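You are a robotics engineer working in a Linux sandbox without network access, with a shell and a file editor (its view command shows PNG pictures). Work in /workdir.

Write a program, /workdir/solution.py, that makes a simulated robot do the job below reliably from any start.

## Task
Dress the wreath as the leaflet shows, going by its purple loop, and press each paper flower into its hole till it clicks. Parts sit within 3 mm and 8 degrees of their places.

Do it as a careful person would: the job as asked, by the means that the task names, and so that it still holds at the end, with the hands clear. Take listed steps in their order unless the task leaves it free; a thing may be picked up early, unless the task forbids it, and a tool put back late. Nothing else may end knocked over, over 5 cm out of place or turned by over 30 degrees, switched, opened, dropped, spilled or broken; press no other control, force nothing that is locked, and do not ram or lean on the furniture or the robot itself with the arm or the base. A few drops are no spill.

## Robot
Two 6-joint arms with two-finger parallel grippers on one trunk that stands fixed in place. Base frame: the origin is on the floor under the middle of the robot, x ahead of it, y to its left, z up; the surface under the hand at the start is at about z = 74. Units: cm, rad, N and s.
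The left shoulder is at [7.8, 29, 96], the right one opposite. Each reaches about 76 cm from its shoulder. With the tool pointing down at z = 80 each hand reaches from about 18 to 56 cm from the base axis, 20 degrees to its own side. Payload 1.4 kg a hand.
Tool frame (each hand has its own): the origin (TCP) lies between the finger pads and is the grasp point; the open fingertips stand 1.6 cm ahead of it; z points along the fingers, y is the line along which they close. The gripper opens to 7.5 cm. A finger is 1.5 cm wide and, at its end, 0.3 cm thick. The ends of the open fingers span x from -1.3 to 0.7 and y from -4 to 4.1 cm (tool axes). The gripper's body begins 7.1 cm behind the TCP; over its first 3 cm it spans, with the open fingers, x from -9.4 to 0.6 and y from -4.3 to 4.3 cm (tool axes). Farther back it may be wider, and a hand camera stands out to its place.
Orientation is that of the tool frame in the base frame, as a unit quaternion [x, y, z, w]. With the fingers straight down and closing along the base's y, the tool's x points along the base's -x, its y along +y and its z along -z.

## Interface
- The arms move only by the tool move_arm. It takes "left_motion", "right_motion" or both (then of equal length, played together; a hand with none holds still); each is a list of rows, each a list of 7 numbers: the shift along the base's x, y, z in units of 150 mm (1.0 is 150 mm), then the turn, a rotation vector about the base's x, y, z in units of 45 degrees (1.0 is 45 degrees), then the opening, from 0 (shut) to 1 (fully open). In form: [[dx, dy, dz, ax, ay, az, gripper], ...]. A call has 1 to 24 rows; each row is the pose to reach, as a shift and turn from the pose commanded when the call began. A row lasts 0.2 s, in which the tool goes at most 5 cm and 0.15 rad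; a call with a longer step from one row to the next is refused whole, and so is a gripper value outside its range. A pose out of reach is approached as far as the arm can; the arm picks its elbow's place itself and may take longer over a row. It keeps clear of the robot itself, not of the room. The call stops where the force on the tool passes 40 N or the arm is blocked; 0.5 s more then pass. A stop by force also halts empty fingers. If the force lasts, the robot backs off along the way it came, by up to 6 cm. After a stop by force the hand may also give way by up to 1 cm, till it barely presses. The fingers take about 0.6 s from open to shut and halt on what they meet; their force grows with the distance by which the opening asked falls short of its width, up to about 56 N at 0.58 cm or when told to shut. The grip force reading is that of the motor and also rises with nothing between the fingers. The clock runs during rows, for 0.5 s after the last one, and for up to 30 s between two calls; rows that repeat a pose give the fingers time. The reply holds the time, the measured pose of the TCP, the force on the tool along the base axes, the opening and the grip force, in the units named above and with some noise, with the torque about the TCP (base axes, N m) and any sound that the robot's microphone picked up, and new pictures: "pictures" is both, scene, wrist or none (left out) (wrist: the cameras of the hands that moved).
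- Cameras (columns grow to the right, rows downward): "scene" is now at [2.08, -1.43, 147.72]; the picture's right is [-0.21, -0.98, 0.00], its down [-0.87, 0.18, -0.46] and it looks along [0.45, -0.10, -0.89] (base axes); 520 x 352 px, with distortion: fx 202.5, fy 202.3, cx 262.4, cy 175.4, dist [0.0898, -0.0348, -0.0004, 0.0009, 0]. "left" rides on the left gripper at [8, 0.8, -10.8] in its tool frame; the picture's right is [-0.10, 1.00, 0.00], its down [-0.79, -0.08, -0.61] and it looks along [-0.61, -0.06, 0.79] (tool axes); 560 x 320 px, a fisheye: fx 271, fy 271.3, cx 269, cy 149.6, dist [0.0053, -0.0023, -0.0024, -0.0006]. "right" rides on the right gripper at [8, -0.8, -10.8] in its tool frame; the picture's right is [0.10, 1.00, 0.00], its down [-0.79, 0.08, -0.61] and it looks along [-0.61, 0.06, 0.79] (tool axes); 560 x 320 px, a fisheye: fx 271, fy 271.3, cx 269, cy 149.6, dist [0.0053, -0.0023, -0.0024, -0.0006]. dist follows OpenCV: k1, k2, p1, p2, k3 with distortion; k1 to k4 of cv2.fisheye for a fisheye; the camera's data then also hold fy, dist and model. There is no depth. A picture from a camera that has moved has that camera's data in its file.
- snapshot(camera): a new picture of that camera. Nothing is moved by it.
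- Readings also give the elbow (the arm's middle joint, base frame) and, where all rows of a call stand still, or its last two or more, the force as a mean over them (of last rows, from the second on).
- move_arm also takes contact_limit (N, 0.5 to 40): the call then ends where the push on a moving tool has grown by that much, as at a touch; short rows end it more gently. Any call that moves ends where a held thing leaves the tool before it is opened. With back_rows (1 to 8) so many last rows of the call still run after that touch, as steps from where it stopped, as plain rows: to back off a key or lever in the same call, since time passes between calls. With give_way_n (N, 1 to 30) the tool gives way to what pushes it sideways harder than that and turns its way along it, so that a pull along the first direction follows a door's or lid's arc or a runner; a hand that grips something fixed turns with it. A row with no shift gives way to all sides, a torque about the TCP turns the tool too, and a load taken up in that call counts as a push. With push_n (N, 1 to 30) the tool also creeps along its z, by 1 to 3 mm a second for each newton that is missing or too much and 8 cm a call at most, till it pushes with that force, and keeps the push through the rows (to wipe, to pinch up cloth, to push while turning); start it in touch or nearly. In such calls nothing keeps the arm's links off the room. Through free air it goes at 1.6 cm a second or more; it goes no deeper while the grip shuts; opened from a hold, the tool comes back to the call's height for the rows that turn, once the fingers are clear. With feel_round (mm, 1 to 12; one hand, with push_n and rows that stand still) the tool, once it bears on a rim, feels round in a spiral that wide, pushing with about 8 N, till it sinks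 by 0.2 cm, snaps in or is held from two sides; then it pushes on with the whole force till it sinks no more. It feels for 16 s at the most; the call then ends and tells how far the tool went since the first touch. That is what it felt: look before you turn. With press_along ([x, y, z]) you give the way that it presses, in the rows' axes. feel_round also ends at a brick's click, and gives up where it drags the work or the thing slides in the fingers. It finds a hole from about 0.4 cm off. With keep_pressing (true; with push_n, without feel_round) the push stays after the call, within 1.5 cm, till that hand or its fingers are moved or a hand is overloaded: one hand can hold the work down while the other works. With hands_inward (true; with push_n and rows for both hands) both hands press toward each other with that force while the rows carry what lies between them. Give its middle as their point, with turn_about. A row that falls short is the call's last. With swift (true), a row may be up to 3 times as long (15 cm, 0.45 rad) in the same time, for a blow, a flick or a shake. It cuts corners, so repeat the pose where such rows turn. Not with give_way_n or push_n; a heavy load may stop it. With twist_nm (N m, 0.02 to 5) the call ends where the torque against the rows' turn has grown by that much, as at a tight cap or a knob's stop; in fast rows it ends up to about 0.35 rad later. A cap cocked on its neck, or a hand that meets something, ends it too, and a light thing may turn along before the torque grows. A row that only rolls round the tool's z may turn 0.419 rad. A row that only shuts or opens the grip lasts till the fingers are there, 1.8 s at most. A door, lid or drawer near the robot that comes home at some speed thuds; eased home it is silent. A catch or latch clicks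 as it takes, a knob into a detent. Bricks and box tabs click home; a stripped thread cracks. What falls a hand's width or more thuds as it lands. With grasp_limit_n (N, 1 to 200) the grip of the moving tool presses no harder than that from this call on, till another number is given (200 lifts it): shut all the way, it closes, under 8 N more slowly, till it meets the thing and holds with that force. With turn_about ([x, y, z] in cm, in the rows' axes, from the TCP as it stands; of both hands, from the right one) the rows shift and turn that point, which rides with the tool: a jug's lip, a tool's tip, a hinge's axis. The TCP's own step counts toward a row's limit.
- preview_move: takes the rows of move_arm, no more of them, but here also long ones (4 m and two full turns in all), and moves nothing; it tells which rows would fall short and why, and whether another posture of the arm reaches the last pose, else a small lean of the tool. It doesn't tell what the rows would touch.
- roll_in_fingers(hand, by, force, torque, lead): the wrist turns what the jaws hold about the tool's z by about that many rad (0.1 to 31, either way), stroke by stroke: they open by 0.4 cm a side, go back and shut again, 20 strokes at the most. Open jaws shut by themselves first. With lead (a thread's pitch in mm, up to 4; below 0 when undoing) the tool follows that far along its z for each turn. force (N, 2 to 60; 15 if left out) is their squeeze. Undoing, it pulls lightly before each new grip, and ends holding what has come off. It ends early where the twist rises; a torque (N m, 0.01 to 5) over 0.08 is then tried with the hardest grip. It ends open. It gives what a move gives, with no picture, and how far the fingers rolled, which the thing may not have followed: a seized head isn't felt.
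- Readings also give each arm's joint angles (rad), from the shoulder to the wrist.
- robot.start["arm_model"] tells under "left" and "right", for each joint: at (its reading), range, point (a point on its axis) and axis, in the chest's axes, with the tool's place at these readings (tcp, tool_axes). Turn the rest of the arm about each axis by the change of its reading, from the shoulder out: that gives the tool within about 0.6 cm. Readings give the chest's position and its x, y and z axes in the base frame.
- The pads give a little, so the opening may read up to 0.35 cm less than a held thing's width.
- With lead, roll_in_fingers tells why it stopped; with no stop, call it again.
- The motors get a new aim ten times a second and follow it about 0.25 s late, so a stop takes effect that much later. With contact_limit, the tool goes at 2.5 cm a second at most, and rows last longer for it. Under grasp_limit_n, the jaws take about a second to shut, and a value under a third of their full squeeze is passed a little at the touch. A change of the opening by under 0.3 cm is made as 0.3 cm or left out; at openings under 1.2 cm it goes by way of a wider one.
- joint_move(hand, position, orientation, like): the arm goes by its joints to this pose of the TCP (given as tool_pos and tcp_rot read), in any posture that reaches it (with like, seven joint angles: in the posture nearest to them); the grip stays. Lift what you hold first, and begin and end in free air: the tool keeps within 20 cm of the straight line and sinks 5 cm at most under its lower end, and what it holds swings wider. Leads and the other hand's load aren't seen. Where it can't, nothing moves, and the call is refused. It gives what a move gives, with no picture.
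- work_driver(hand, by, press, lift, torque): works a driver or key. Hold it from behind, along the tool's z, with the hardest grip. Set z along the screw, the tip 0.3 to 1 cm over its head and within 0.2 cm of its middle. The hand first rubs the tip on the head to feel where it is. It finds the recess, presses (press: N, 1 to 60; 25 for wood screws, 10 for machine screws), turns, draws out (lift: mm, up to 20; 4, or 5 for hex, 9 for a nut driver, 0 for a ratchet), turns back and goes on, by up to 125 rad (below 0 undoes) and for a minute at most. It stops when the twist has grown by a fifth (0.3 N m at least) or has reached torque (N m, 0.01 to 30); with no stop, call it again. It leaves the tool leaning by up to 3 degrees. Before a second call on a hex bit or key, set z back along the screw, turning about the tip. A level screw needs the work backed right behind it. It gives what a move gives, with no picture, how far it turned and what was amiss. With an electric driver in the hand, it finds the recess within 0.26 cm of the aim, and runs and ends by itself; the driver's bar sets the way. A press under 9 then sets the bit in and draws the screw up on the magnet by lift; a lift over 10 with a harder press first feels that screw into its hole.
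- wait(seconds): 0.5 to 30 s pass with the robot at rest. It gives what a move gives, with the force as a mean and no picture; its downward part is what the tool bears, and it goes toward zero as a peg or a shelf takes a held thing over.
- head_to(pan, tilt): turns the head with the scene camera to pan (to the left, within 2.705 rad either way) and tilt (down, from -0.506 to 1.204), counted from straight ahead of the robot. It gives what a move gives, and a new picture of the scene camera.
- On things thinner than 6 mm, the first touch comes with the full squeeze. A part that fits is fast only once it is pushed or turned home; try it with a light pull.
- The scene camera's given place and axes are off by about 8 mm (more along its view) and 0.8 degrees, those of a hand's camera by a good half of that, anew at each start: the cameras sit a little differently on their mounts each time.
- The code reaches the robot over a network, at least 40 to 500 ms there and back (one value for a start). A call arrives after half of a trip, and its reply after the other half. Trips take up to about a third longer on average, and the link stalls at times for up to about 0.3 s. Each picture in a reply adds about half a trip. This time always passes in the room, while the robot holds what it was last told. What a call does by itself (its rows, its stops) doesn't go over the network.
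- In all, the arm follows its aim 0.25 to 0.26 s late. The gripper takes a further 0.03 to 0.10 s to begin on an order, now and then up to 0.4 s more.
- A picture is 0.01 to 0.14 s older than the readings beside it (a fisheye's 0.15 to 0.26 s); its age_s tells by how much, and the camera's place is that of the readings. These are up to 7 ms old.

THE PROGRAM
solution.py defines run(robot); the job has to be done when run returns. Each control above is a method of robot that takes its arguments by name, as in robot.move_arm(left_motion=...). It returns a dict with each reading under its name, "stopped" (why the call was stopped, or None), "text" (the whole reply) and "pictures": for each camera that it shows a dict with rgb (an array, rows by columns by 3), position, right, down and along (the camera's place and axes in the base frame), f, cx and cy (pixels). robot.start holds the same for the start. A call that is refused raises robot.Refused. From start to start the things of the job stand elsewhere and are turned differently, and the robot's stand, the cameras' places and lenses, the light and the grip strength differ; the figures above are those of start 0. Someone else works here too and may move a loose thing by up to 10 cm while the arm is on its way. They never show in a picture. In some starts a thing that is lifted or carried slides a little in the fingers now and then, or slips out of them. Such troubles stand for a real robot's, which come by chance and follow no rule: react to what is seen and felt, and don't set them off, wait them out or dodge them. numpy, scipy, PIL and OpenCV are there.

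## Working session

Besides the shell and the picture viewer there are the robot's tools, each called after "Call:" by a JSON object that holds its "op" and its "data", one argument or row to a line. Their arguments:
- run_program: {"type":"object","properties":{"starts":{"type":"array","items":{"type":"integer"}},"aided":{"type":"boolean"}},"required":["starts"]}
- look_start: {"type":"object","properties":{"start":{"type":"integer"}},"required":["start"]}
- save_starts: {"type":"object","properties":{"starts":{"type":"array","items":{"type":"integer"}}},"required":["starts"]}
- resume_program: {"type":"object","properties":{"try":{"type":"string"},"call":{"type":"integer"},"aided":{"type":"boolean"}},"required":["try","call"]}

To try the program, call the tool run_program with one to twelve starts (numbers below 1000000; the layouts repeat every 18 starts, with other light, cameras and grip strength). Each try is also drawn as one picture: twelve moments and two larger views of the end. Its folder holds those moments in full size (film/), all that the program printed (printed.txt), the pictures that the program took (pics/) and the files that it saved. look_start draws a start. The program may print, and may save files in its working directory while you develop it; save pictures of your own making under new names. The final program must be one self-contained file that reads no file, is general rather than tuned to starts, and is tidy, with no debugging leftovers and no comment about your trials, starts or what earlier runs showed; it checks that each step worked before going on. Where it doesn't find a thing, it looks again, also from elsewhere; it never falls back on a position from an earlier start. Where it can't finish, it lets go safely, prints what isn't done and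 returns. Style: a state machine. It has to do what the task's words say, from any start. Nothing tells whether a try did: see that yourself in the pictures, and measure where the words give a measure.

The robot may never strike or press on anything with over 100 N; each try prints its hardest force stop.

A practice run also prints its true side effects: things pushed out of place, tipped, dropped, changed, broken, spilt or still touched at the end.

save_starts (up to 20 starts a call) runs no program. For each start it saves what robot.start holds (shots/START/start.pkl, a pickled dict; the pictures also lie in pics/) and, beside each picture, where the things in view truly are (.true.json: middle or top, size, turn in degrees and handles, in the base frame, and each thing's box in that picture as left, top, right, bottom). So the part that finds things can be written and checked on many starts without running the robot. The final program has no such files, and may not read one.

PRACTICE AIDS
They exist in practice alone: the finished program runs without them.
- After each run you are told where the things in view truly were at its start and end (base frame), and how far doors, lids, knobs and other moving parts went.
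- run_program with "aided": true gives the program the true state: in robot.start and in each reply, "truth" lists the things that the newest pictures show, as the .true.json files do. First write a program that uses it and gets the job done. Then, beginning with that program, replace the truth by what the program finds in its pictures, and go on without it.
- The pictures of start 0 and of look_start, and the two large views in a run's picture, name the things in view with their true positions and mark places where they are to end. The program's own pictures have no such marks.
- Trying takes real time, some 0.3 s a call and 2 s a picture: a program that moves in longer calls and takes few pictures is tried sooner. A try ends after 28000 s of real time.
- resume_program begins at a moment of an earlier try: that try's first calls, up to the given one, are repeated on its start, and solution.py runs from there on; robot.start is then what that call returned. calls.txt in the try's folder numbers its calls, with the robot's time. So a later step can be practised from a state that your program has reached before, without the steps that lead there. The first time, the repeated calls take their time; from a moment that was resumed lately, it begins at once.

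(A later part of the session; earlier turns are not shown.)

```bash
cd /workdir; cat src/p7_world.py src/p8_plan.py
```

```text
# ---------------------------------------------------------------- what is known of the table

@dataclass(eq=False)
class Flower:
    """A flower on the table, or in the tool's frame while it is held."""

    colour: str
    waist: np.ndarray  # the middle of its widest ring
    axis: np.ndarray = None  # from peg to bloom; None till a hand's camera has seen it
    tries: int = 0

    @property
    def kind(self):
        return KINDS[self.colour]

    @property
    def tip(self):
        return self.waist - self.kind.waist * self.axis

    def moved(self, x):
        """This flower, shifted and turned about its waist by six numbers."""
        return Flower(self.colour, self.waist + x[:3], turn(x[3:]) @ self.axis, self.tries)

    def distance(self, points):
        kind, d = self.kind, points - self.waist
        if self.axis is None:
            return norm(d) - kind.width / 2 - 0.4
        along = d @ self.axis
        out = norm(d - along[..., None] * self.axis)
        crown = kind.height - kind.waist - 1
        return np.minimum(beyond(out - kind.width / 2 + 0.8, np.maximum(-along, along - crown)) - 0.8,
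                          beyond(out - 0.6, np.abs(along + kind.waist / 2) - kind.waist / 2))


def beyond(*past):
    """Distance from a block, given how far a point lies past each of its bounds."""
    past = np.stack(past, -1)
    return norm(np.maximum(past, 0)) + np.minimum(past.max(-1), 0)


def box_distance(box, points):
    q = np.abs((points[..., :2] - box[:2]) @ rot(2, box[2])[:2, :2]) - box[3:5]
    return beyond(q[..., 0], q[..., 1], points[..., 2] - box[5])


def body_distance(points):
    """Distance from the plate that carries the arms, and from their shoulders."""
    x, y, z = points[..., 0], np.abs(points[..., 1]), points[..., 2]
    plate = beyond(x - 16.3, y - 44.2, np.maximum(z - PLATE_TOP, PLATE_BOTTOM - z))
    return np.minimum(plate, beyond(np.hypot(x - 6, y - 30) - 6, z - 102))


def resting_height(kind, tilt):
    """Height of a flower's waist over a level on which it rests at this tilt."""
    height, radius = np.vstack([[0, 0.1], kind.bloom + [0, 0.17], [kind.height, 0.7]]).T
    tilt = np.asarray(tilt)[..., None]
    return ((kind.waist - height) * np.cos(tilt) + radius * np.abs(np.sin(tilt))).max(-1)


class World:
    """Where the wreath, the flowers and the other things are."""

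    def __init__(self):
        self.ring = self.pattern = self.table = self.allowed = None
        self.boxes, self.boards, self.flowers, self.decoys = [], [], [], []
        self.seated = set()

    @property
    def holes(self):
        return hole_places(self.ring)

    def free_holes(self, colour):
        return [k for k in range(HOLES) if self.pattern[k] == colour and k not in self.seated]

    def in_hole(self, k):
        return Flower(self.pattern[k], self.holes[k] + (KINDS[self.pattern[k]].waist - PEG) * UP, UP)

    def missing(self):
        return HOLES - len(self.seated) - len(self.flowers)

    def ground(self, xy):
        """Height of the table or of the board under these points."""
        level = np.full(xy.shape[:-1], TABLE_Z)
        for board in self.boards:
            level[box_distance(np.r_[board, BOARD_HALF, 1], lifted(xy, 0)) < 0] = BOARD_TOP
        return level

    def distance(self, points):
        """Distance from the nearest thing on the table, exact up to a few cm."""
        gap = points[..., 2] - TABLE_Z
        for box in self.boxes:
            gap = np.minimum(gap, box_distance(box, points) - 1)
        low = points[..., 2] < TABLE_Z + 10
        points, least = points[low], gap[low]
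        ring = beyond(np.abs(norm(points[:, :2] - self.ring[:2]) - 11.5) - 4, points[:, 2] - RING_TOP - 0.1)
        loop = np.r_[placed(self.ring, np.array([[16.5, 0]]))[0], self.ring[2], 2, 2, RING_TOP - 0.4]
        for box in [loop] + [np.r_[board, BOARD_HALF, BOARD_TOP] for board in self.boards]:
            least = np.minimum(least, box_distance(box, points))
        for flower in self.flowers + [self.in_hole(k) for k in self.seated]:
            near = (np.abs(points[:, 0] - flower.waist[0]) < 8) & (np.abs(points[:, 1] - flower.waist[1]) < 8)
            least[near] = np.minimum(least[near], flower.distance(points[near]))
        gap[low] = np.minimum(least, ring)
        return gap

    def rests(self, kind, waist):
        """The tilts at which a flower can rest here, and the heights of its waist."""
        tilts = np.array([0, kind.lying, kind.sideways, np.pi])
        level = RING_TOP if norm((self.holes - waist)[:, :2]).min() < 1 else self.ground(waist[None, :2])[0]
        return tilts, level + resting_height(kind, tilts) - PEG * (tilts == 0) * (level > TABLE_Z)

    def oddness(self, kind, waist, axis):
        """How unlike any way of resting a flower's pose is."""
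        tilts, heights = self.rests(kind, waist)
        return min(10, np.min(((np.arccos(axis[2]) - tilts) / 0.17) ** 2 + ((waist[2] - heights) / 0.35) ** 2))

    def settle(self, flower, ray):
        """Draw a flower, as fitted along this line of sight, to the nearest pose in which it can rest."""
        tilt = np.arccos(flower.axis[2])
        rest, height = min(zip(*self.rests(flower.kind, flower.waist)), key=lambda rest: abs(rest[0] - tilt))
        if abs(rest - tilt) < 0.3:
            rise = height - flower.waist[2]
            flower.axis = direction(rest, bearing(flower.axis))
            flower.waist = flower.waist - ray * 0.6 * rise * (abs(rise) < 0.9)

    def note_furnishings(self, view):
        table, tall, self.boxes = find_furnishings(view, self.ring)
        self.table = STEP * cv2.distanceTransform(table, cv2.DIST_L2, 3)
        front = behind_body(view, TABLE_Z, 4)
        self.allowed = (table | cv2.dilate(table * front, disc(16)) * front) * (PLAN[..., 0] < 83) > tall

    def note_blooms(self, view):
        """Bring the loose flowers up to date. Those that the scene camera misses give way to new ones."""
        seated = [self.in_hole(k) for k in self.seated]
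        ranks = {flower: 9 if view.arm else 0.2 for flower in self.flowers}
        unseen = list(self.flowers)
        for strength, colour, place in find_blooms(view, self.allowed):
            def offset(flower):
                return norm(view.on_level(view.project(flower.waist), place[2]) - place) + 9 * (flower.colour != colour)

            if (any(offset(flower) < 2 for flower in seated) or sum(norm((decoy - place)[:2]) < 2 for decoy in self.decoys) > 1
                    or (view.arm and norm(place - view.position) > 40)):
                continue
            flower = min(unseen, key=offset, default=None)
            if flower and offset(flower) < 3:
                unseen.remove(flower)
                if offset(flower) > 1.5:
                    flower.axis = None
            else:
                flower = Flower(colour, place)
            if flower.axis is None:
                flower.waist = place
            ranks[flower] = max(ranks.get(flower, 0), strength)
        ranked = sorted(ranks, key=ranks.get, reverse=True)
        self.flowers = [flower for colour in KINDS
                        for flower in [f for f in ranked if f.colour == colour][:len(self.free_holes(colour))]]

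    def note_boards(self, view):
        dots = board_marks(view)[1]
        self.boards = [sharpen_board(dots, board) for board in self.boards]

    def note_hole(self, k, seen):
        """Turn the ring a part of the way to where a hand's camera shows one of its holes."""
        self.ring = self.ring + [0, 0, 0.3 * wrap(bearing(seen[:2] - self.ring[:2]) - bearing(self.holes[k, :2] - self.ring[:2]))]

    def stray_leaves(self, view):
        """The share of the wreath's green that shows where the wreath is not taken to be."""
        green, radius = (from_above(view, view.tints["green"], RING_TOP) > 0.7) * self.allowed, norm(PLAN - self.ring[:2])
        green = opened(green * (radius < 26), 1)
        return green[np.abs(radius - 11.7) > 5].sum() / (green.sum() + 100)


def ring_level(view):
    """The height at which the ring's top appears in a close view, by the spacing of the nearest eyelets."""
    seen = view.on_level(find_eyelets(view), RING_TOP)
    seen = seen[norm(seen - view.position) < 24]
    scales = norm(seen[:, None] - seen)[np.triu_indices(len(seen), 1)] / (2 * RING_RADIUS * np.sin(PITCH / 2))
    drops = (1 / scales[np.abs(scales - 1) < 0.07] - 1) * (view.position[2] - RING_TOP)
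    return RING_TOP - (drops.sum() + 0.07) / (len(drops) + 0.5)


def see_bloom(view, hold):
    """The held flower, moved to where the hand's camera shows its bloom."""
    p, R = view.arm.pose()
    glimpse = Glimpse(view, hold.colour, p + R @ hold.waist, reaches=[0])
    hold = hold.moved(np.r_[0, -hold.waist[1], 0, 0, 0, 0])

    def misses(x):
        flower = hold.moved(x)
        return np.r_[(glimpse.draw(p + R @ flower.waist, R @ flower.axis) - glimpse.seen).ravel(), x * [7, 50, 7, 10, 36, 10]]

    return hold.moved(least_squares(misses, np.zeros(6), max_nfev=15, ftol=1e-3).x)


def see_hold(view, hold):
    hold = see_bloom(view, hold)
    return see_peg(view, hold, clarity=0.42) or hold


def see_peg(view, hold, clarity=0.25):
    """The held flower, turned and shifted so that its peg lies where it shows. None if it does not show clearly."""
    p, R = view.arm.pose()
    seen, strength = locate_peg(view, p + R @ hold.tip, R @ hold.axis)

    def misses(x):
        flower = hold.moved(x)
        off = landmarks(view, p + R @ flower.tip, R @ flower.axis) - seen
        return np.r_[off[0] / 0.1, off[1] / 0.6, x / [0.06, 0.06, 0.06, 0.08, 0.08, 0.08]]

    return hold.moved(least_squares(misses, np.zeros(6)).x) if strength > clarity else None


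def see_contact(view, hold, hole):
    """How far beyond and beside the eyelet's middle the held flower's tip appears, and whether the ring hides it."""
    p, R = view.arm.pose()
    tip, axis = p + R @ hold.tip, R @ hold.axis
    middle, _ = locate_eyelet(view, hole, tip, axis, 0.9)
    ahead, aside, _ = (view.on_level(view.project(tip), hole[2]) - middle) @ rot(2, bearing(hole - view.position))
    hidden = sample(leafiness(view), view.project(tip + np.outer([0.05, 0.1, 0.15], axis))).mean() > 0.5
    return ahead, aside, hidden and ahead < -0.55 and abs(aside) < 0.35


# ---------------------------------------------------------------- planning

# The hand as balls. A finger's rows are x, z and radius; the palm's are x, y, z and radius.
FINGER = np.array([[0.5, 1.4, 0.2], [-0.3, 1.4, 0.2], [0.45, 0.7, 0.28], [-0.8, 0.7, 0.28], [0.45, 0, 0.35], [-1.3, 0, 0.35],
                   [-2, -0.75, 0.45], [0.3, -1.5, 0.55], [-1.2, -1.5, 0.55], [-2.7, -1.5, 0.55], [-3.4, -2.35, 0.65],
                   [0.1, -3.2, 0.75], [-2.1, -3.2, 0.75], [-4.1, -3.2, 0.75], [-5.15, -4.35, 0.8], [0, -5.5, 0.9],
                   [-3, -5.5, 0.9], [-6.2, -5.5, 0.9]])
PALM = np.array([[x, y, -8.5, 1.8] for x in (-0.8, -4.4, -7.8) for y in (-3, 3)] + [[-4.4, 0, -16.6, 4], [3.5, 0, -12, 1.3]])

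# Costs have no unit: a comfortable pose costs about 1.
HOPELESS = 16
DETOUR = 6  # laying a flower down to take it anew
SLANTS = np.radians(np.arange(20, 57, 6))  # angles between the fingers and a flower's axis at which its peg shows
HOVER = 5.5
PRESS_FORCES = (21, 26, 31)

Grasp = namedtuple("Grasp", "p R opening cost numbers")


def balls(arm, a, p, R, opening):
    """Centres and radii of balls that fill the hand and the wrist."""
    parts = np.vstack([np.c_[FINGER[:, 0], side * FINGER[:, 2], FINGER[:, 1:]] for side in (1, -1)]
                      + [PALM, [8.7, 0.8 * arm.sense, -11.7, 2.3]])
    sides = np.r_[np.repeat([1, -1], len(FINGER)), np.zeros(len(PALM) + 1)]
    local = parts[:, :3] + np.asarray(opening)[..., None, None] / 2 * np.outer(sides, [0, 1, 0])
    pitch_joint, wrist = np.moveaxis(arm.chain.joints(a)[..., 1:, :], -2, 0)
    motor = wrist - 5.5 * (rot(2, a[..., 0]) @ rot(1, a[..., 1:4].sum(-1)))[..., 0]
    centres = np.concatenate([p[..., None, :] + local @ np.swapaxes(R, -1, -2), np.stack([motor, pitch_joint], -2)], -2)
    return centres, np.r_[parts[:, 3], 3.2, 4]


def pinch(gap, scale=0.35):
    """The cost of passing this close."""
    return np.exp(-np.maximum(gap, 0) / scale) + 2 * np.maximum(-gap, 0) / scale


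def joint_cost(arm, a):
    room = np.minimum(a - arm.chain.limits[:, 0], arm.chain.limits[:, 1] - a) / [0.15, 0.15, 0.4, 0.15, 0.15, 0.15]
    return 3 * (np.clip(1 - room, 0, 1) ** 2).sum(-1) + HOPELESS * (room.min(-1) < 0.05) + np.maximum(-room, 0).sum(-1)


def body_cost(arm, a, opening, margin=0.0):
    """The robot keeps clear of itself by its own readings, so these count here."""
    centres, radii = balls(arm, a, *arm.chain.forward(a), opening)
    return 4 * pinch((body_distance(centres) - radii).min(-1) - margin - 0.5, 0.5)


def pose_cost(world, arm, p, R, opening, margin=0.0):
    """How hard these poses are to reach, and how close to other things they bring the hand."""
    a = arm.solve(p, R)
    cost = joint_cost(arm, a) + 2 * norm(arm.pose(a)[0] - p)
    for failed in arm.failures:
        cost += 4 * np.exp(-norm(a - failed) ** 2 / 0.1)
    near = cost < 2 * HOPELESS
    a, opening = a[near], np.broadcast_to(opening, cost.shape)[near]
    centres, radii = balls(arm, a, p[near], R[near], opening)
    cost[near] += 0.6 * pinch(world.distance(centres) - radii - margin).sum(-1) + body_cost(arm, a, opening, margin)
    return np.where(near, cost, cost + HOPELESS)


def sight_cost(world, target, eye, reaches, width):
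    """What stands between a camera and what it is to see."""
    points = target[..., None, :] + np.array(reaches)[:, None] * unit(eye - target)[..., None, :]
    return pinch(np.minimum(world.distance(points), body_distance(points)) - width).max(-1)


def plan_route(world, arm, goal, hold):
    """Angles on the way to a goal: straight through joint space, bowed where that would come too close."""
    def path(bow, t):
        return arm.angles + t[:, None] * (goal - arm.angles) + (4 * t * (1 - t))[:, None] * bow[..., None, :]

    def cost(bow):
        a = path(bow, np.linspace(0.04, 0.96, 14))
        p, R = arm.pose(a)
        centres, radii = balls(arm, a, p, R, arm.opening)
        gaps = (np.min([centres[..., 2] - TABLE_Z - 6] + [box_distance(box, centres) - 2 for box in world.boxes], 0) - radii).min(-1)
        total = joint_cost(arm, a) + body_cost(arm, a, arm.opening, 1.0)
        if hold:
            tip = p + R @ hold.tip
            gaps = np.minimum(gaps, tip[..., 2] - TABLE_Z - 6)
            total += 0.3 * pinch(on_plan(world.table, tip[..., :2]) - 3, 2) + 0.1 * np.maximum(tip[..., 2] - TABLE_Z - 10, 0)
        return (total + 4 * pinch(gaps, 0.6)).mean(-1) + 2 * norm(bow)

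    bow = np.zeros((1, 6))
    if cost(bow)[0] > 0.3:
        bow = np.vstack([bow, search(cost, [-0.3, -0.6, -0.6, -0.6, -0.5, -0.5], [0.3, 0.3, 0.6, 0.6, 0.5, 0.5], 300)[0]])
    bow = bow[cost(bow).argmin()]
    return path(bow, np.array([0.15, 0.35, 0.6, 0.85]) if bow.any() else np.zeros(0))


VIEW_BOUNDS = np.array([[-0.7, -0.9, -2, -0.35, -0.35, 14], [1.3, 0.9, 2, 0.35, -0.05, 40]])


def viewing(arm, target, x):
    """Tool poses and lines of sight for rows of pitch, swing, roll, the target's place in the picture and its range."""
    R = rot(2, bearing(target - arm.chain.base)) @ rot(1, np.pi - x[..., 0]) @ rot(0, x[..., 1]) @ rot(2, x[..., 2])
    place, axes = arm.camera_mount()
    ray = apply(R @ axes, unit(lifted(x[..., 3:5], 1)))
    return target - x[..., 5:] * ray - R @ place, R, ray


def view_cost(world, arm, p, R):
    return pose_cost(world, arm, p, R, arm.FULL_OPENING, 1.5) + pinch((p + 1.6 * R[..., 2])[..., 2] - TABLE_Z - 8)


def plan_view(world, arm, target, distance, other_ray=None):
    """Angles for a look at a place: from above, or across an earlier line of sight."""
    def cost(x):
        p, R, ray = viewing(arm, target, x)
        aim = 3 * (1 + ray[:, 2]) if other_ray is None else 6 * (ray @ other_ray - 0.65) ** 2 + 6 * (ray[:, 2] + 0.75) ** 2
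        return (view_cost(world, arm, p, R) + aim + ((x[:, 5] - distance) / 10) ** 2
                + sight_cost(world, target, target - ray, [5, 7, 10], 1.5) + 0.15 * norm(arm.solve(p, R) - arm.angles))

    return arm.solve(*viewing(arm, target, search(cost, *VIEW_BOUNDS)[0])[:2])


def plan_calibration(world, arm, count=7):
    """Angles for looks at the whole ring, as unlike each other as can be."""
    low, high = VIEW_BOUNDS * [0.8, 0.7, 0.8, 0.4, 1, 0] + [[0, 0, 0, 0, 0.08, 23], [0, 0, 0, 0, -0.15, 36]]
    p, R, ray = viewing(arm, lifted(world.ring[:2], RING_TOP), RANDOM.uniform(low, high, (4000, 6)))
    a = arm.solve(p, R)[(view_cost(world, arm, p, R) < 0.4) & (ray[:, 2] < -0.6) & (p[:, 2] > TABLE_Z + 11)]
    chosen = [a[norm(a - a.mean(0)).argmin()]]
    while len(chosen) < count:
        chosen.append(a[norm((a[:, None] - np.array(chosen)) * [2, 2, 2, 1, 1, 0.7]).min(1).argmax()])
    return sorted(chosen, key=lambda angles: angles[5])


def holding(hold, heading, tilt=0.0):
    """Tool axes that tilt the held flower toward a heading, about the closing line."""
    side = unit([0, 1, 0] - hold.axis[1] * hold.axis)
    return rot(2, heading) @ rot(1, tilt) @ np.array([np.cross(side, hold.axis), side, hold.axis])


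def plan_insertion(world, arm, hold, k):
    """The cost and the heading of the best way to set this flower into a hole."""
    headings = np.radians(np.arange(0, 360, 4))
    hole, R = world.holes[k], holding(hold, headings)
    p, opening = hole - PEG * UP - R @ hold.tip, hold.kind.width + 0.8
    above = arm.solve(p + (HOVER + PEG) * UP, R)
    home = arm.solve(p, R)
    sight = arm.camera_mount()[0] - hold.tip
    cost = (pose_cost(world, arm, p, R, opening) + body_cost(arm, arm.pressing(home, hold.tip, PRESS_FORCES[1]), opening)
            + 0.5 * joint_cost(arm, above) + 0.2 * (above[:, 4] ** 2 + above[:, 5] ** 2) + 10 * np.maximum(1 - home[:, 2], 0) ** 2
            + 1.2 * sight_cost(world, hole, hole + R @ sight, [3, 4, 5, 6.5], 0.7)
            + 0.5 * ((np.arccos(unit(sight) @ hold.axis) - 0.98) / 0.1) ** 2 + (hold.axis[1] / 0.3) ** 2)
    return cost.min(), headings[cost.argmin()]


def insertion_costs(world, arm, k, slants=SLANTS):
    """What filling this hole would cost, for each slant of the flower in the fingers."""
    holds = (Flower(world.pattern[k], np.array([0, 0, 0.7]), direction(np.pi - slant, np.pi)) for slant in slants)
    return np.array([plan_insertion(world, arm, hold, k)[0] for hold in holds])


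def plan_order(world, arms):
    """The order of the holes: the easiest in which the finished wreath could be taken apart, reversed."""
    def cost(k):
        trial.seated = set(range(HOLES)) - {k, *order}
        return min(insertion_costs(trial, arm, k, SLANTS[2:5]).min() for arm in arms)

    trial, order = copy.copy(world), []
    trial.flowers = []
    while len(order) < HOLES:
        order.insert(0, min(set(range(HOLES)) - set(order), key=cost))
    return order


def slant_of(axis):
    """The angle from the fingers to a held flower's peg, positive toward the camera."""
    return np.arctan2(-axis[..., 0], -axis[..., 2])


def detour_cost(outlook, kind, slant):
    """The cost of going on by way of the table: from most grips a flower can be laid on its peg, else on its side."""
    def laying(tilt):
        return np.minimum(np.abs(slant - tilt - 0.1), np.abs(slant + tilt - 0.1)) ** 2 / 0.3

    best = min(costs.min() for costs in outlook.values())
    return best + DETOUR + np.minimum(laying(kind.lying + 0.2), DETOUR / 2 + laying(kind.sideways))


def withdrawn(p, R):
    """Where the hand waits before it goes down to a pose."""
    return p + 6.3 * unit(UP - R[..., 2])


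def plan_grasp(world, arm, flower, outlook, near=None):
    """The best grasp, with what follows it. Its numbers are heading, lean, side tilt, opening, offset and depth."""
    def pose(x):
        R = rot(2, x[..., 0]) @ rot(0, x[..., 2]) @ rot(1, np.pi - x[..., 1])
        return flower.waist - apply(R[..., 1:], x[..., 4:]) + 0.15 * R[..., 0], R

    def cost(x):
        p, R = pose(x)
        axis = flower.axis @ R
        slant, above = slant_of(axis), arm.solve(withdrawn(p, R), R)
        rest = np.minimum(np.interp(slant, SLANTS, outlook[arm], 99, 99) + 99 * (np.abs(axis[:, 1]) > 0.4),
                          detour_cost(outlook, flower.kind, slant))
        return (pose_cost(world, arm, p, R, x[:, 3]) + 0.5 * (joint_cost(arm, above) + body_cost(arm, above, x[:, 3])) + rest
                + 6 * axis[:, 1] ** 2 + 20 * axis[:, 1] ** 4 + 2 * x[:, 2] ** 2 + 2 * x[:, 4] ** 2 + 3 * (x[:, 5] - 0.45) ** 2
                + 3 * pinch((x[:, 3] - flower.kind.width) / 2, 0.4))

    radial = bearing(flower.waist - arm.chain.base)
    low = np.array([radial - 2.5, -0.75, -0.7, flower.kind.width + 0.5, -0.6, 0.2])
    high = np.array([radial + 2.5, 1.05, 0.7, arm.FULL_OPENING, 0.6, 1.3])
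    if near:
        reach = np.array([0.25, 0.15, 0.15, 2, 1, 1])
        low, high = np.maximum(low, near.numbers - reach), np.minimum(high, near.numbers + reach)
    x, value = search(cost, low, high, 600 if near else 9000)
    return Grasp(*pose(x), x[3], value, x)


def plan_lay_down(world, arm, hold, outlook):
    """The cost and the pose of laying the held flower where it can be taken in a better grip."""
    kind = hold.kind

    def pose(x):
        R = holding(hold, x[..., 2], x[..., 3])
        level = world.ground(x[..., :2])
        waist = lifted(x[..., :2], level + resting_height(kind, x[..., 3]))
        p = waist - R @ hold.waist
        lowest = p[..., 2] + 1.6 * R[..., 2, 2] - 0.7 * np.abs(R[..., 2, 0]) - 3 * np.abs(R[..., 2, 1])
        return p + np.maximum(level + 0.3 - lowest, 0.1)[..., None] * UP, R, level

    def cost(x):
        p, R, level = pose(x)
        on_peg = np.abs(x[:, 3]) < 1.45
        tilt = np.where(on_peg, kind.lying, kind.sideways)
        waist = lifted(x[:, :2], level + resting_height(kind, tilt))
        around = lifted(x[:, None, :2] + circle([0.1, 3.6], 8), level[:, None] + 1.5)
        uneven = np.abs(world.distance(around) - 1.5).sum(1) + pinch(on_plan(world.table, x[:, :2]) - 5, 1.5) * 3
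        slant = np.where(on_peg, x[:, 4], kind.sideways - 0.3)
        again = stance(x[:, 2] + np.pi * (x[:, 3] < 0), slant - tilt)
        rest = np.min([pose_cost(world, taker, waist - 0.8 * again[..., 2], again, kind.width + 2)
                       + np.where(on_peg, np.interp(slant, SLANTS, costs), DETOUR + costs.min())
                       for taker, costs in outlook.items()], 0)
        return (pose_cost(world, arm, p, R, kind.width + 1.2) + 0.5 * joint_cost(arm, arm.solve(p + 6 * UP, R)) + rest + uneven
                + ((np.abs(x[:, 3]) - tilt) / 0.2) ** 2 + 0.015 * norm(p - arm.pose()[0]))

    x0, y0 = arm.chain.base[:2]
    slant, found = slant_of(hold.axis), []
    for sign in (1, -1):
        tilts = np.clip(np.sort(sign * (slant - np.array([-0.7, 0.9]))), 0.6, 2.2)
        if np.ptp(tilts) > 0.05:
            tilts = np.sort(sign * tilts)
            found.append(search(cost, [20, y0 - 55, -np.pi, tilts[0], SLANTS[0]], [x0 + 58, y0 + 55, np.pi, tilts[1], SLANTS[-1]], 12000))
    x, value = min(found, key=lambda result: result[1])
    return value, *pose(x)[:2]
```

```bash
cd /workdir; cat src/p9_job.py
```

```text
# ---------------------------------------------------------------- the job

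class Job:
    """A state machine. Each state is a method that returns the next one, or None at the end."""

    HEAD_POSES = ((0, 1.05), (0, 0.8), (0.3, 0.95), (-0.3, 0.95))
    PARKED = np.array([1.25, -0.1, 1.5, 1.5, 0, 0])
    GRIP_FORCE = 20
    MOST_TRIES = 12
    MOST_SWEEPS = 8

    def __init__(self, robot):
        self.link, self.world = Link(robot), World()
        self.arms = list(self.link.arms.values())
        self.scene_shift = np.zeros(3)
        self.sweeps = self.setbacks = 0
        self.flower = self.hold = None
        self.glimpses = []
        self.order = self.outlook = self.grasp = self.hole = self.heading = self.mouth = self.clicks = None

    # Steps that the states share.

    def travel(self, arm, goal, rest=2):
        arm.go(goal, plan_route(self.world, arm, goal, self.hold if arm is self.arm else None), rest)
        arm.resume()
        return np.abs(arm.angles - goal).max() < 0.1

    def park(self, arm):
        goal = self.PARKED * [arm.sense, 1, 1, 1, 1, 1]
        for _ in range(3):
            if np.abs(arm.angles - goal).max() < 0.1 or self.travel(arm, goal, rest=0):
                return
            self.rise(arm, 6)

    def rise(self, arm, by):
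        """Straight up, or else up and toward the middle of the arm's range."""
        p, _ = arm.pose()
        out = (p - arm.chain.base) * [1, 1, 0]
        aside = unit(out) * np.sign(40 - norm(out))
        return any(arm.line(p + by * (UP + share * aside), step=1.5, rest=2) for share in (0, 0.5))

    def scene(self):
        view = View(self.link.call("snapshot", camera="scene")["pictures"]["scene"])
        view.position += self.scene_shift
        return view

    def look_at(self, target, distance, other_ray=None):
        self.arm.grip = 1.0
        self.travel(self.arm, plan_view(self.world, self.arm, target, distance, other_ray))
        return self.arm.look()

    def update_ring(self, view):
        ring = find_ring(view, self.world.ring)
        if ring is not None:
            if abs(wrap(ring[2] - self.world.ring[2])) < 0.12:
                ring[2] = self.world.ring[2]  # the hands' cameras know it better
            self.world.ring = ring

    def calibrate(self, arm):
        """Find the arm's errors from looks at the ring. Gives the ring's pose, or None."""
        views = []
        for angles in plan_calibration(self.world, arm):
            self.travel(arm, angles, rest=4)
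            views.append(arm.look())
        self.park(arm)
        sights = [(view, *found) for view in views if (found := number_eyelets(view, self.world.ring[2]))]
        if len(sights) < 5:
            return None
        ring, misfit = fit_arm(arm, sights, find_fingertips(views))
        return ring if misfit < 1.8 else None

    def holds(self):
        """Whether the fingers have a bloom between them."""
        return self.arm.opening > self.hold.kind.width - 1.5

    def over(self, point):
        """The tool's pose that holds the flower upright with its tip at a point."""
        R = holding(self.hold, self.heading)
        return point - R @ self.hold.tip, R

    def let_go(self):
        self.hold = None
        self.arm.set_grip(self.arm.opening + 1.1, rest=2)
        self.rise(self.arm, 7)
        return self.survey

    # The states.

    def prepare(self):
        """Find the wreath, read the leaflet and calibrate the arms."""
        world = self.world
        for arm in self.arms:
            arm.resume()
            self.park(arm)
        for pan, tilt in self.HEAD_POSES:
            view = View(self.link.call("head_to", pan=pan, tilt=tilt)["pictures"]["scene"])
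            world.ring = find_ring(view)
            world.pattern = None if world.ring is None else read_leaflet(view, world.ring)
            if world.pattern:
                break
        else:
            print("Could not find the wreath and read the leaflet.")
            return None
        self.link.call("head_to", pan=self.HEAD_POSES[0][0], tilt=self.HEAD_POSES[0][1])
        world.note_furnishings(self.scene())
        shifts = []
        for arm in self.arms:
            for _ in range(3):
                ring = self.calibrate(arm)
                self.update_ring(self.scene())
                if ring is not None:
                    shifts.append(ring[:2] - world.ring[:2])
                    world.ring[2] = ring[2]
                    break
            else:
                print(f"Could not calibrate the {arm.side} arm.")
                return None
        shifts = [shift for shift in shifts if norm(shift) < 3.5]
        self.scene_shift[:2] = np.mean(shifts, 0) if shifts else 0
        view = self.scene()
        self.update_ring(view)
        world.note_furnishings(view)
        self.order = plan_order(world, self.arms)
        return self.survey

    def survey(self):
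        """With the arms out of the way, see where everything is and choose the next flower."""
        world = self.world
        self.hold, self.glimpses = None, []
        for arm in self.arms:
            self.park(arm)
        view = self.scene()
        self.update_ring(view)
        world.boards = find_boards(view, world.table > 0, world.boards)
        world.note_blooms(view)
        free = [k for k in self.order if k not in world.seated]
        choices = [(k, flower, arm) for k in free for flower in world.flowers for arm in self.arms
                   if flower.colour == world.pattern[k] and flower.tries < self.MOST_TRIES]
        if world.missing() and self.sweeps < (1 if choices and choices[0][0] == free[0] else 3 if choices else self.MOST_SWEEPS):
            return self.sweep
        if not choices:
            return None

        def delay(choice):
            k, flower, arm = choice
            to_flower, to_hole = norm((np.array([flower.waist, world.holes[k]]) - arm.chain.base)[:, :2])
            return (50 * free.index(k) + 2 * flower.tries ** 2 - 15 * (flower is self.flower)
                    + max(to_flower, 45) + 0.1 * to_flower + 0.5 * max(to_hole, 40))

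        self.hole, self.flower, self.arm = min(choices, key=delay)
        return self.inspect if self.flower.axis is None else self.plan

    def sweep(self):
        """Look for the flowers that the head cannot see, beginning at the table's front edge."""
        world = self.world
        self.sweeps += 1
        for x, y in ((20, 8), (20, 34), (world.ring[0], 0), (world.ring[0], 30), (world.ring[0] + 16, 25)):
            for self.arm in self.arms:
                if world.missing():
                    world.note_blooms(self.look_at(np.array([x, world.ring[1] + self.arm.sense * y, RING_TOP]), 25))
                    self.park(self.arm)
        return self.survey

    def inspect(self):
        """Find the flower's pose from two close looks."""
        world, flower = self.world, self.flower
        flower.tries += 0.25
        self.glimpses = []
        for _ in range(2):
            view = self.look_at(flower.waist, 17, self.glimpses[0].ray if self.glimpses else None)
            if not self.glimpses:
                world.note_blooms(view)
                world.note_boards(view)
            self.glimpses.append(Glimpse(view, flower.colour, flower.waist, doubt=0.2))
            if not self.glimpses[-1].good:
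                break
        if self.locate():
            return self.plan
        world.decoys.append(flower.waist)
        world.flowers = [other for other in world.flowers if other is not flower]
        return self.survey

    def locate(self):
        """Fit the flower to the glimpses, true to the last one. False if they show no such flower."""
        flower = self.flower
        if not all(glimpse.good for glimpse in self.glimpses):
            return False
        waist, axis, slip, likeness = fit_flower(self.glimpses, flower.waist, functools.partial(self.world.oddness, flower.kind))
        if (likeness < 0.7 or norm(slip) > 1.2 or not TABLE_Z < waist[2] < TABLE_Z + 9
                or any(norm(self.world.in_hole(k).waist - waist) < 2.5 for k in self.world.seated)):
            return False
        flower.waist, flower.axis = waist + slip, axis
        self.world.settle(flower, self.glimpses[-1].ray)
        return True

    def plan(self):
        """Choose the arm and the grasp."""
        world, flower = self.world, self.flower
        self.outlook = {arm: insertion_costs(world, arm, self.hole) for arm in self.arms}
        grasps = {arm: plan_grasp(world, arm, flower, self.outlook) for arm in self.arms}
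        arm = min(grasps, key=lambda arm: grasps[arm].cost - 2.5 * (arm is self.arm and bool(self.glimpses)))
        self.grasp = grasps[arm]
        if self.grasp.cost > HOPELESS + 4 * flower.tries:
            flower.tries += 1
            self.flower = None
            return self.survey
        if arm is self.arm and self.glimpses:
            return self.take
        self.park(self.arm)
        self.arm = arm
        return self.inspect if flower.tries < self.MOST_TRIES else self.survey

    def take(self):
        """Look once more from just above the flower, grip it and lift it."""
        world, arm, flower, grasp = self.world, self.arm, self.flower, self.grasp
        arm.grip = min(1.0, grasp.opening / arm.FULL_OPENING)
        arrived = self.travel(arm, arm.solve(withdrawn(grasp.p, grasp.R), grasp.R))
        view, before = arm.look(), flower.waist
        self.glimpses.append(Glimpse(view, flower.colour, before))
        if not self.locate() or norm(flower.waist - before) > 2:
            flower.axis = None
            flower.tries += 0.5
            return self.survey
        world.note_boards(view)
        grasp = plan_grasp(world, arm, flower, self.outlook, near=grasp)
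        arm.grip = min(1.0, grasp.opening / arm.FULL_OPENING)
        if arrived and self.descend(grasp):
            p, R = arm.pose()
            self.hold = Flower(flower.colour, (flower.waist - p) @ R * [1, 0, 1], flower.axis @ R, flower.tries)
            arm.set_grip(0, rest=6, grasp_limit_n=self.GRIP_FORCE)
            if self.holds():
                world.flowers.remove(flower)
                self.setbacks = 0
                self.withdraw()
                return self.carry
            arm.set_grip(grasp.opening)
        arm.failures.append(arm.solve(grasp.p, grasp.R))
        self.hold = flower.axis = None
        flower.tries += 1
        self.withdraw()
        return self.survey

    def descend(self, grasp):
        """Bring the open fingers round the flower. Where a look shows them off it, come in anew."""
        arm, flower, aim = self.arm, self.flower, grasp.p
        wanted = (flower.waist - grasp.p) @ grasp.R
        for tolerance in (0.4, 0.5, 0.75):
            if not (arm.line(withdrawn(aim, grasp.R), grasp.R) and arm.line(aim, grasp.R, step=0.7, rest=2)):
                return False
            self.glimpses[3:] = [Glimpse(arm.look(), flower.colour, flower.waist)]
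            if not self.locate():
                return False
            p, R = arm.pose()
            miss = flower.waist - R @ wanted - p
            if norm(miss) < tolerance:
                return True
            aim = aim + 0.9 * miss
            if norm(aim - grasp.p) > 2:
                return False
        return False

    def withdraw(self):
        """Leave a flower's place the way the hand came, if it is down there."""
        p, R = self.arm.pose()
        if p[2] < withdrawn(self.grasp.p, R)[2] - 2:
            return self.arm.line(withdrawn(p, R) + UP, step=1.5, rest=2) or self.rise(self.arm, 7)

    def carry(self):
        """See how the flower sits in the fingers, and decide where it goes."""
        if not self.holds():
            return self.let_go()
        self.hold = see_hold(self.arm.look(), self.hold)
        cost, self.heading = plan_insertion(self.world, self.arm, self.hold, self.hole)
        if cost < detour_cost(self.outlook, self.hold.kind, slant_of(self.hold.axis)) + 1.5 and self.setbacks < 3:
            return self.approach
        return self.lay_down

    def approach(self):
        """Bring the flower over its hole, and check that neither it nor the wreath has moved."""
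        arm, before = self.arm, self.hold
        goal = arm.solve(*self.over(self.world.holes[self.hole] + HOVER * UP))
        if not self.travel(arm, goal):
            arm.failures.append(goal)
            self.setbacks += 1
            return self.carry
        view = arm.look()
        if not self.holds():
            return self.let_go()
        self.hold = see_hold(view, before)
        if self.world.stray_leaves(self.scene()) > 0.05:
            return self.find_wreath
        if self.hold.axis @ before.axis < np.cos(0.15) or norm(self.hold.waist - before.waist) > 1:
            self.setbacks += 0.5
            return self.carry
        return self.thread

    def find_wreath(self):
        """The wreath has been moved: stand aside, and let the head find it."""
        arm, world = self.arm, self.world
        self.setbacks += 1
        aside = lifted(world.ring[:2] + [-4, 34 * arm.sense], TABLE_Z + 13)
        self.travel(arm, arm.solve(aside, stance(bearing(aside - arm.chain.base), 0.3)), rest=0)
        self.update_ring(self.scene())
        return self.carry

    def thread(self):
        """Set the peg into its hole. Where it meets the ring beside the hole, that tells the ring's true level."""
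        world, arm, planned = self.world, self.arm, self.hold
        self.clicks, self.mouth, level, doubts = self.link.clicks, world.holes[self.hole], None, 0
        for _ in range(7):
            swing = arm.jacobian(self.hold.tip)[:, 1]
            if doubts > 2 or not arm.line(*self.over(self.mouth + 1.1 * swing / swing[2]), step=1.3, rest=2):
                break
            view, before = arm.look(), self.hold
            if not self.holds():
                return self.let_go()
            seen = see_peg(view, before)
            self.hold = seen or see_bloom(view, before)
            expected = view.on_level(view.project(self.mouth), RING_TOP)
            hole, clarity = locate_eyelet(view, expected, self.tip(), arm.pose()[1] @ self.hold.axis, 1.8)
            if clarity < 0.44 or self.hold.axis @ planned.axis < np.cos(0.3) or norm(hole - world.holes[self.hole]) > 2.5:
                break
            if level is None:
                world.note_hole(self.hole, hole)
                level = ring_level(view) - 0.1
            self.mouth = view.on_level(view.project(hole), level)
            if seen is None or seen.axis @ before.axis < np.cos(0.08):
                doubts += 1
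                continue
            self.stroke(self.mouth - 0.1 * UP)
            ahead, aside, hidden = see_contact(arm.look(), seen, self.mouth)
            ray = unit(self.mouth - view.position)
            farther = (ahead + (self.mouth - self.tip())[:2] @ unit(ray[:2])) / norm(ray[:2])
            for depth in (0.6, 1.2):
                if not hidden and -1.1 < ahead < 0.35 and abs(aside) < 0.35:
                    self.sink(depth)
                    ahead, aside, hidden = see_contact(arm.look(), seen, self.mouth)
            if hidden:
                self.sink(self.tip()[2] + PEG - level)
                return self.press
            self.dip_to(level + 1.0)
            level -= np.clip(farther, -0.6, 0.6) * ray[2]
        arm.failures.append(arm.solve(*self.over(self.mouth - PEG * UP)))
        return self.reconsider()

    def reconsider(self):
        self.setbacks += 1
        self.hold.tries += 0.25
        self.rise(self.arm, HOVER)
        return self.carry

    def tip(self):
        p, R = self.arm.pose()
        return p + R @ self.hold.tip

    def dip_to(self, z, beyond=0.0, rest=0):
        self.arm.dip((z - self.tip()[2]) / self.arm.jacobian(self.hold.tip)[2, 1] + beyond, rest)

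    def sink(self, by):
        self.arm.line(self.arm.pose()[0] - by * UP, step=0.4, rest=2)

    def stroke(self, aim):
        """Aim with the wrist, then come down by the shoulder alone, so that the other joints keep their aim."""
        arm = self.arm
        for _ in range(2):
            change = np.linalg.solve(arm.jacobian(self.hold.tip)[:, [1, 3, 4]], aim - self.tip())
            arm.land(np.r_[0, 0, 0, change[1:], 0], 0.0025)
        self.dip_to(aim[2], beyond=0.02, rest=3)

    def threaded(self):
        """Whether the held flower stands upright with its peg well inside the hole."""
        self.hold = see_bloom(self.arm.look(), self.hold)
        off = self.tip() - self.mouth
        return self.holds() and norm(off[:2]) < 0.8 and off[2] < -0.3 and (self.arm.pose()[1] @ self.hold.axis)[2] > np.cos(0.25)

    def fingertip_height(self):
        """How far over the ring the fingertips will be when the flower is home."""
        corners = np.stack(grid([-0.5, 0.7], [-self.arm.opening / 2, self.arm.opening / 2], [1.6]), -1)
        return ((corners - self.hold.tip) @ self.hold.axis).min() - PEG

    def regrip(self):
        """Let the threaded flower stand straight, and take it high enough for the fingertips to clear the ring."""
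        arm, hold = self.arm, self.hold
        p, R = arm.pose()
        waist, rise = p + R @ hold.waist, min(0.8, 0.8 - self.fingertip_height())
        arm.set_grip(arm.opening + 1.1, rest=4)
        if rise > 0.2:
            arm.line(p + rise * UP, R, step=0.4, rest=2)
        arm.set_grip(0, rest=6, grasp_limit_n=self.GRIP_FORCE)
        p, R = arm.pose()
        self.hold = Flower(hold.colour, (waist - p) @ R, UP @ R, hold.tries)

    def press(self):
        """Press till it clicks, in a new grip if the first does not do it."""
        world, arm = self.world, self.arm
        for attempt in range(3):
            if self.link.clicks == self.clicks and not self.threaded():
                return self.reconsider()
            if attempt or self.fingertip_height() < 0.15:
                self.regrip()
            for force in PRESS_FORCES:
                if self.link.clicks == self.clicks and self.holds():
                    arm.press(self.hold.tip, [0.6 * force, 0.85 * force] + [force] * 4 + [0.5 * force, 6])
            arm.press(self.hold.tip, [0], rest=1)
            if self.link.clicks > self.clicks:
                world.seated.add(self.hole)
                return self.let_go()
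        self.flower = world.in_hole(self.hole)
        self.flower.tries = self.hold.tries + 1
        world.flowers.append(self.flower)
        return self.let_go()

    def lay_down(self):
        """Lay the flower where an arm can take it in a better grip."""
        world, arm, hold = self.world, self.arm, self.hold
        for _ in range(3):
            _, p, R = plan_lay_down(world, arm, hold, self.outlook)
            if self.travel(arm, arm.solve(p + 6.5 * UP, R), rest=1) and (not self.holds() or arm.line(p, R, step=0.8, rest=2)):
                break
            arm.failures.append(arm.solve(p, R))
        if self.holds():
            self.flower = Flower(hold.colour, p + R @ hold.waist, R @ hold.axis, hold.tries + 0.25)
            world.settle(self.flower, -UP)
            world.flowers.append(self.flower)
        return self.let_go()

    def finish(self):
        """Leave the hands empty and clear, and say what is not done."""
        if self.hold:
            self.lay_down()
        for arm in self.arms:
            self.park(arm)
        left = [k + 1 for k in range(HOLES) if k not in self.world.seated]
        print(f"Not done: holes {left}, counted clockwise from the loop." if left else "Every flower has clicked into its hole.")


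def run(robot):
    job = Job(robot)
    state = job.prepare
    for _ in range(600):
        state = state()
        if state is None:
            break
    job.finish()
```

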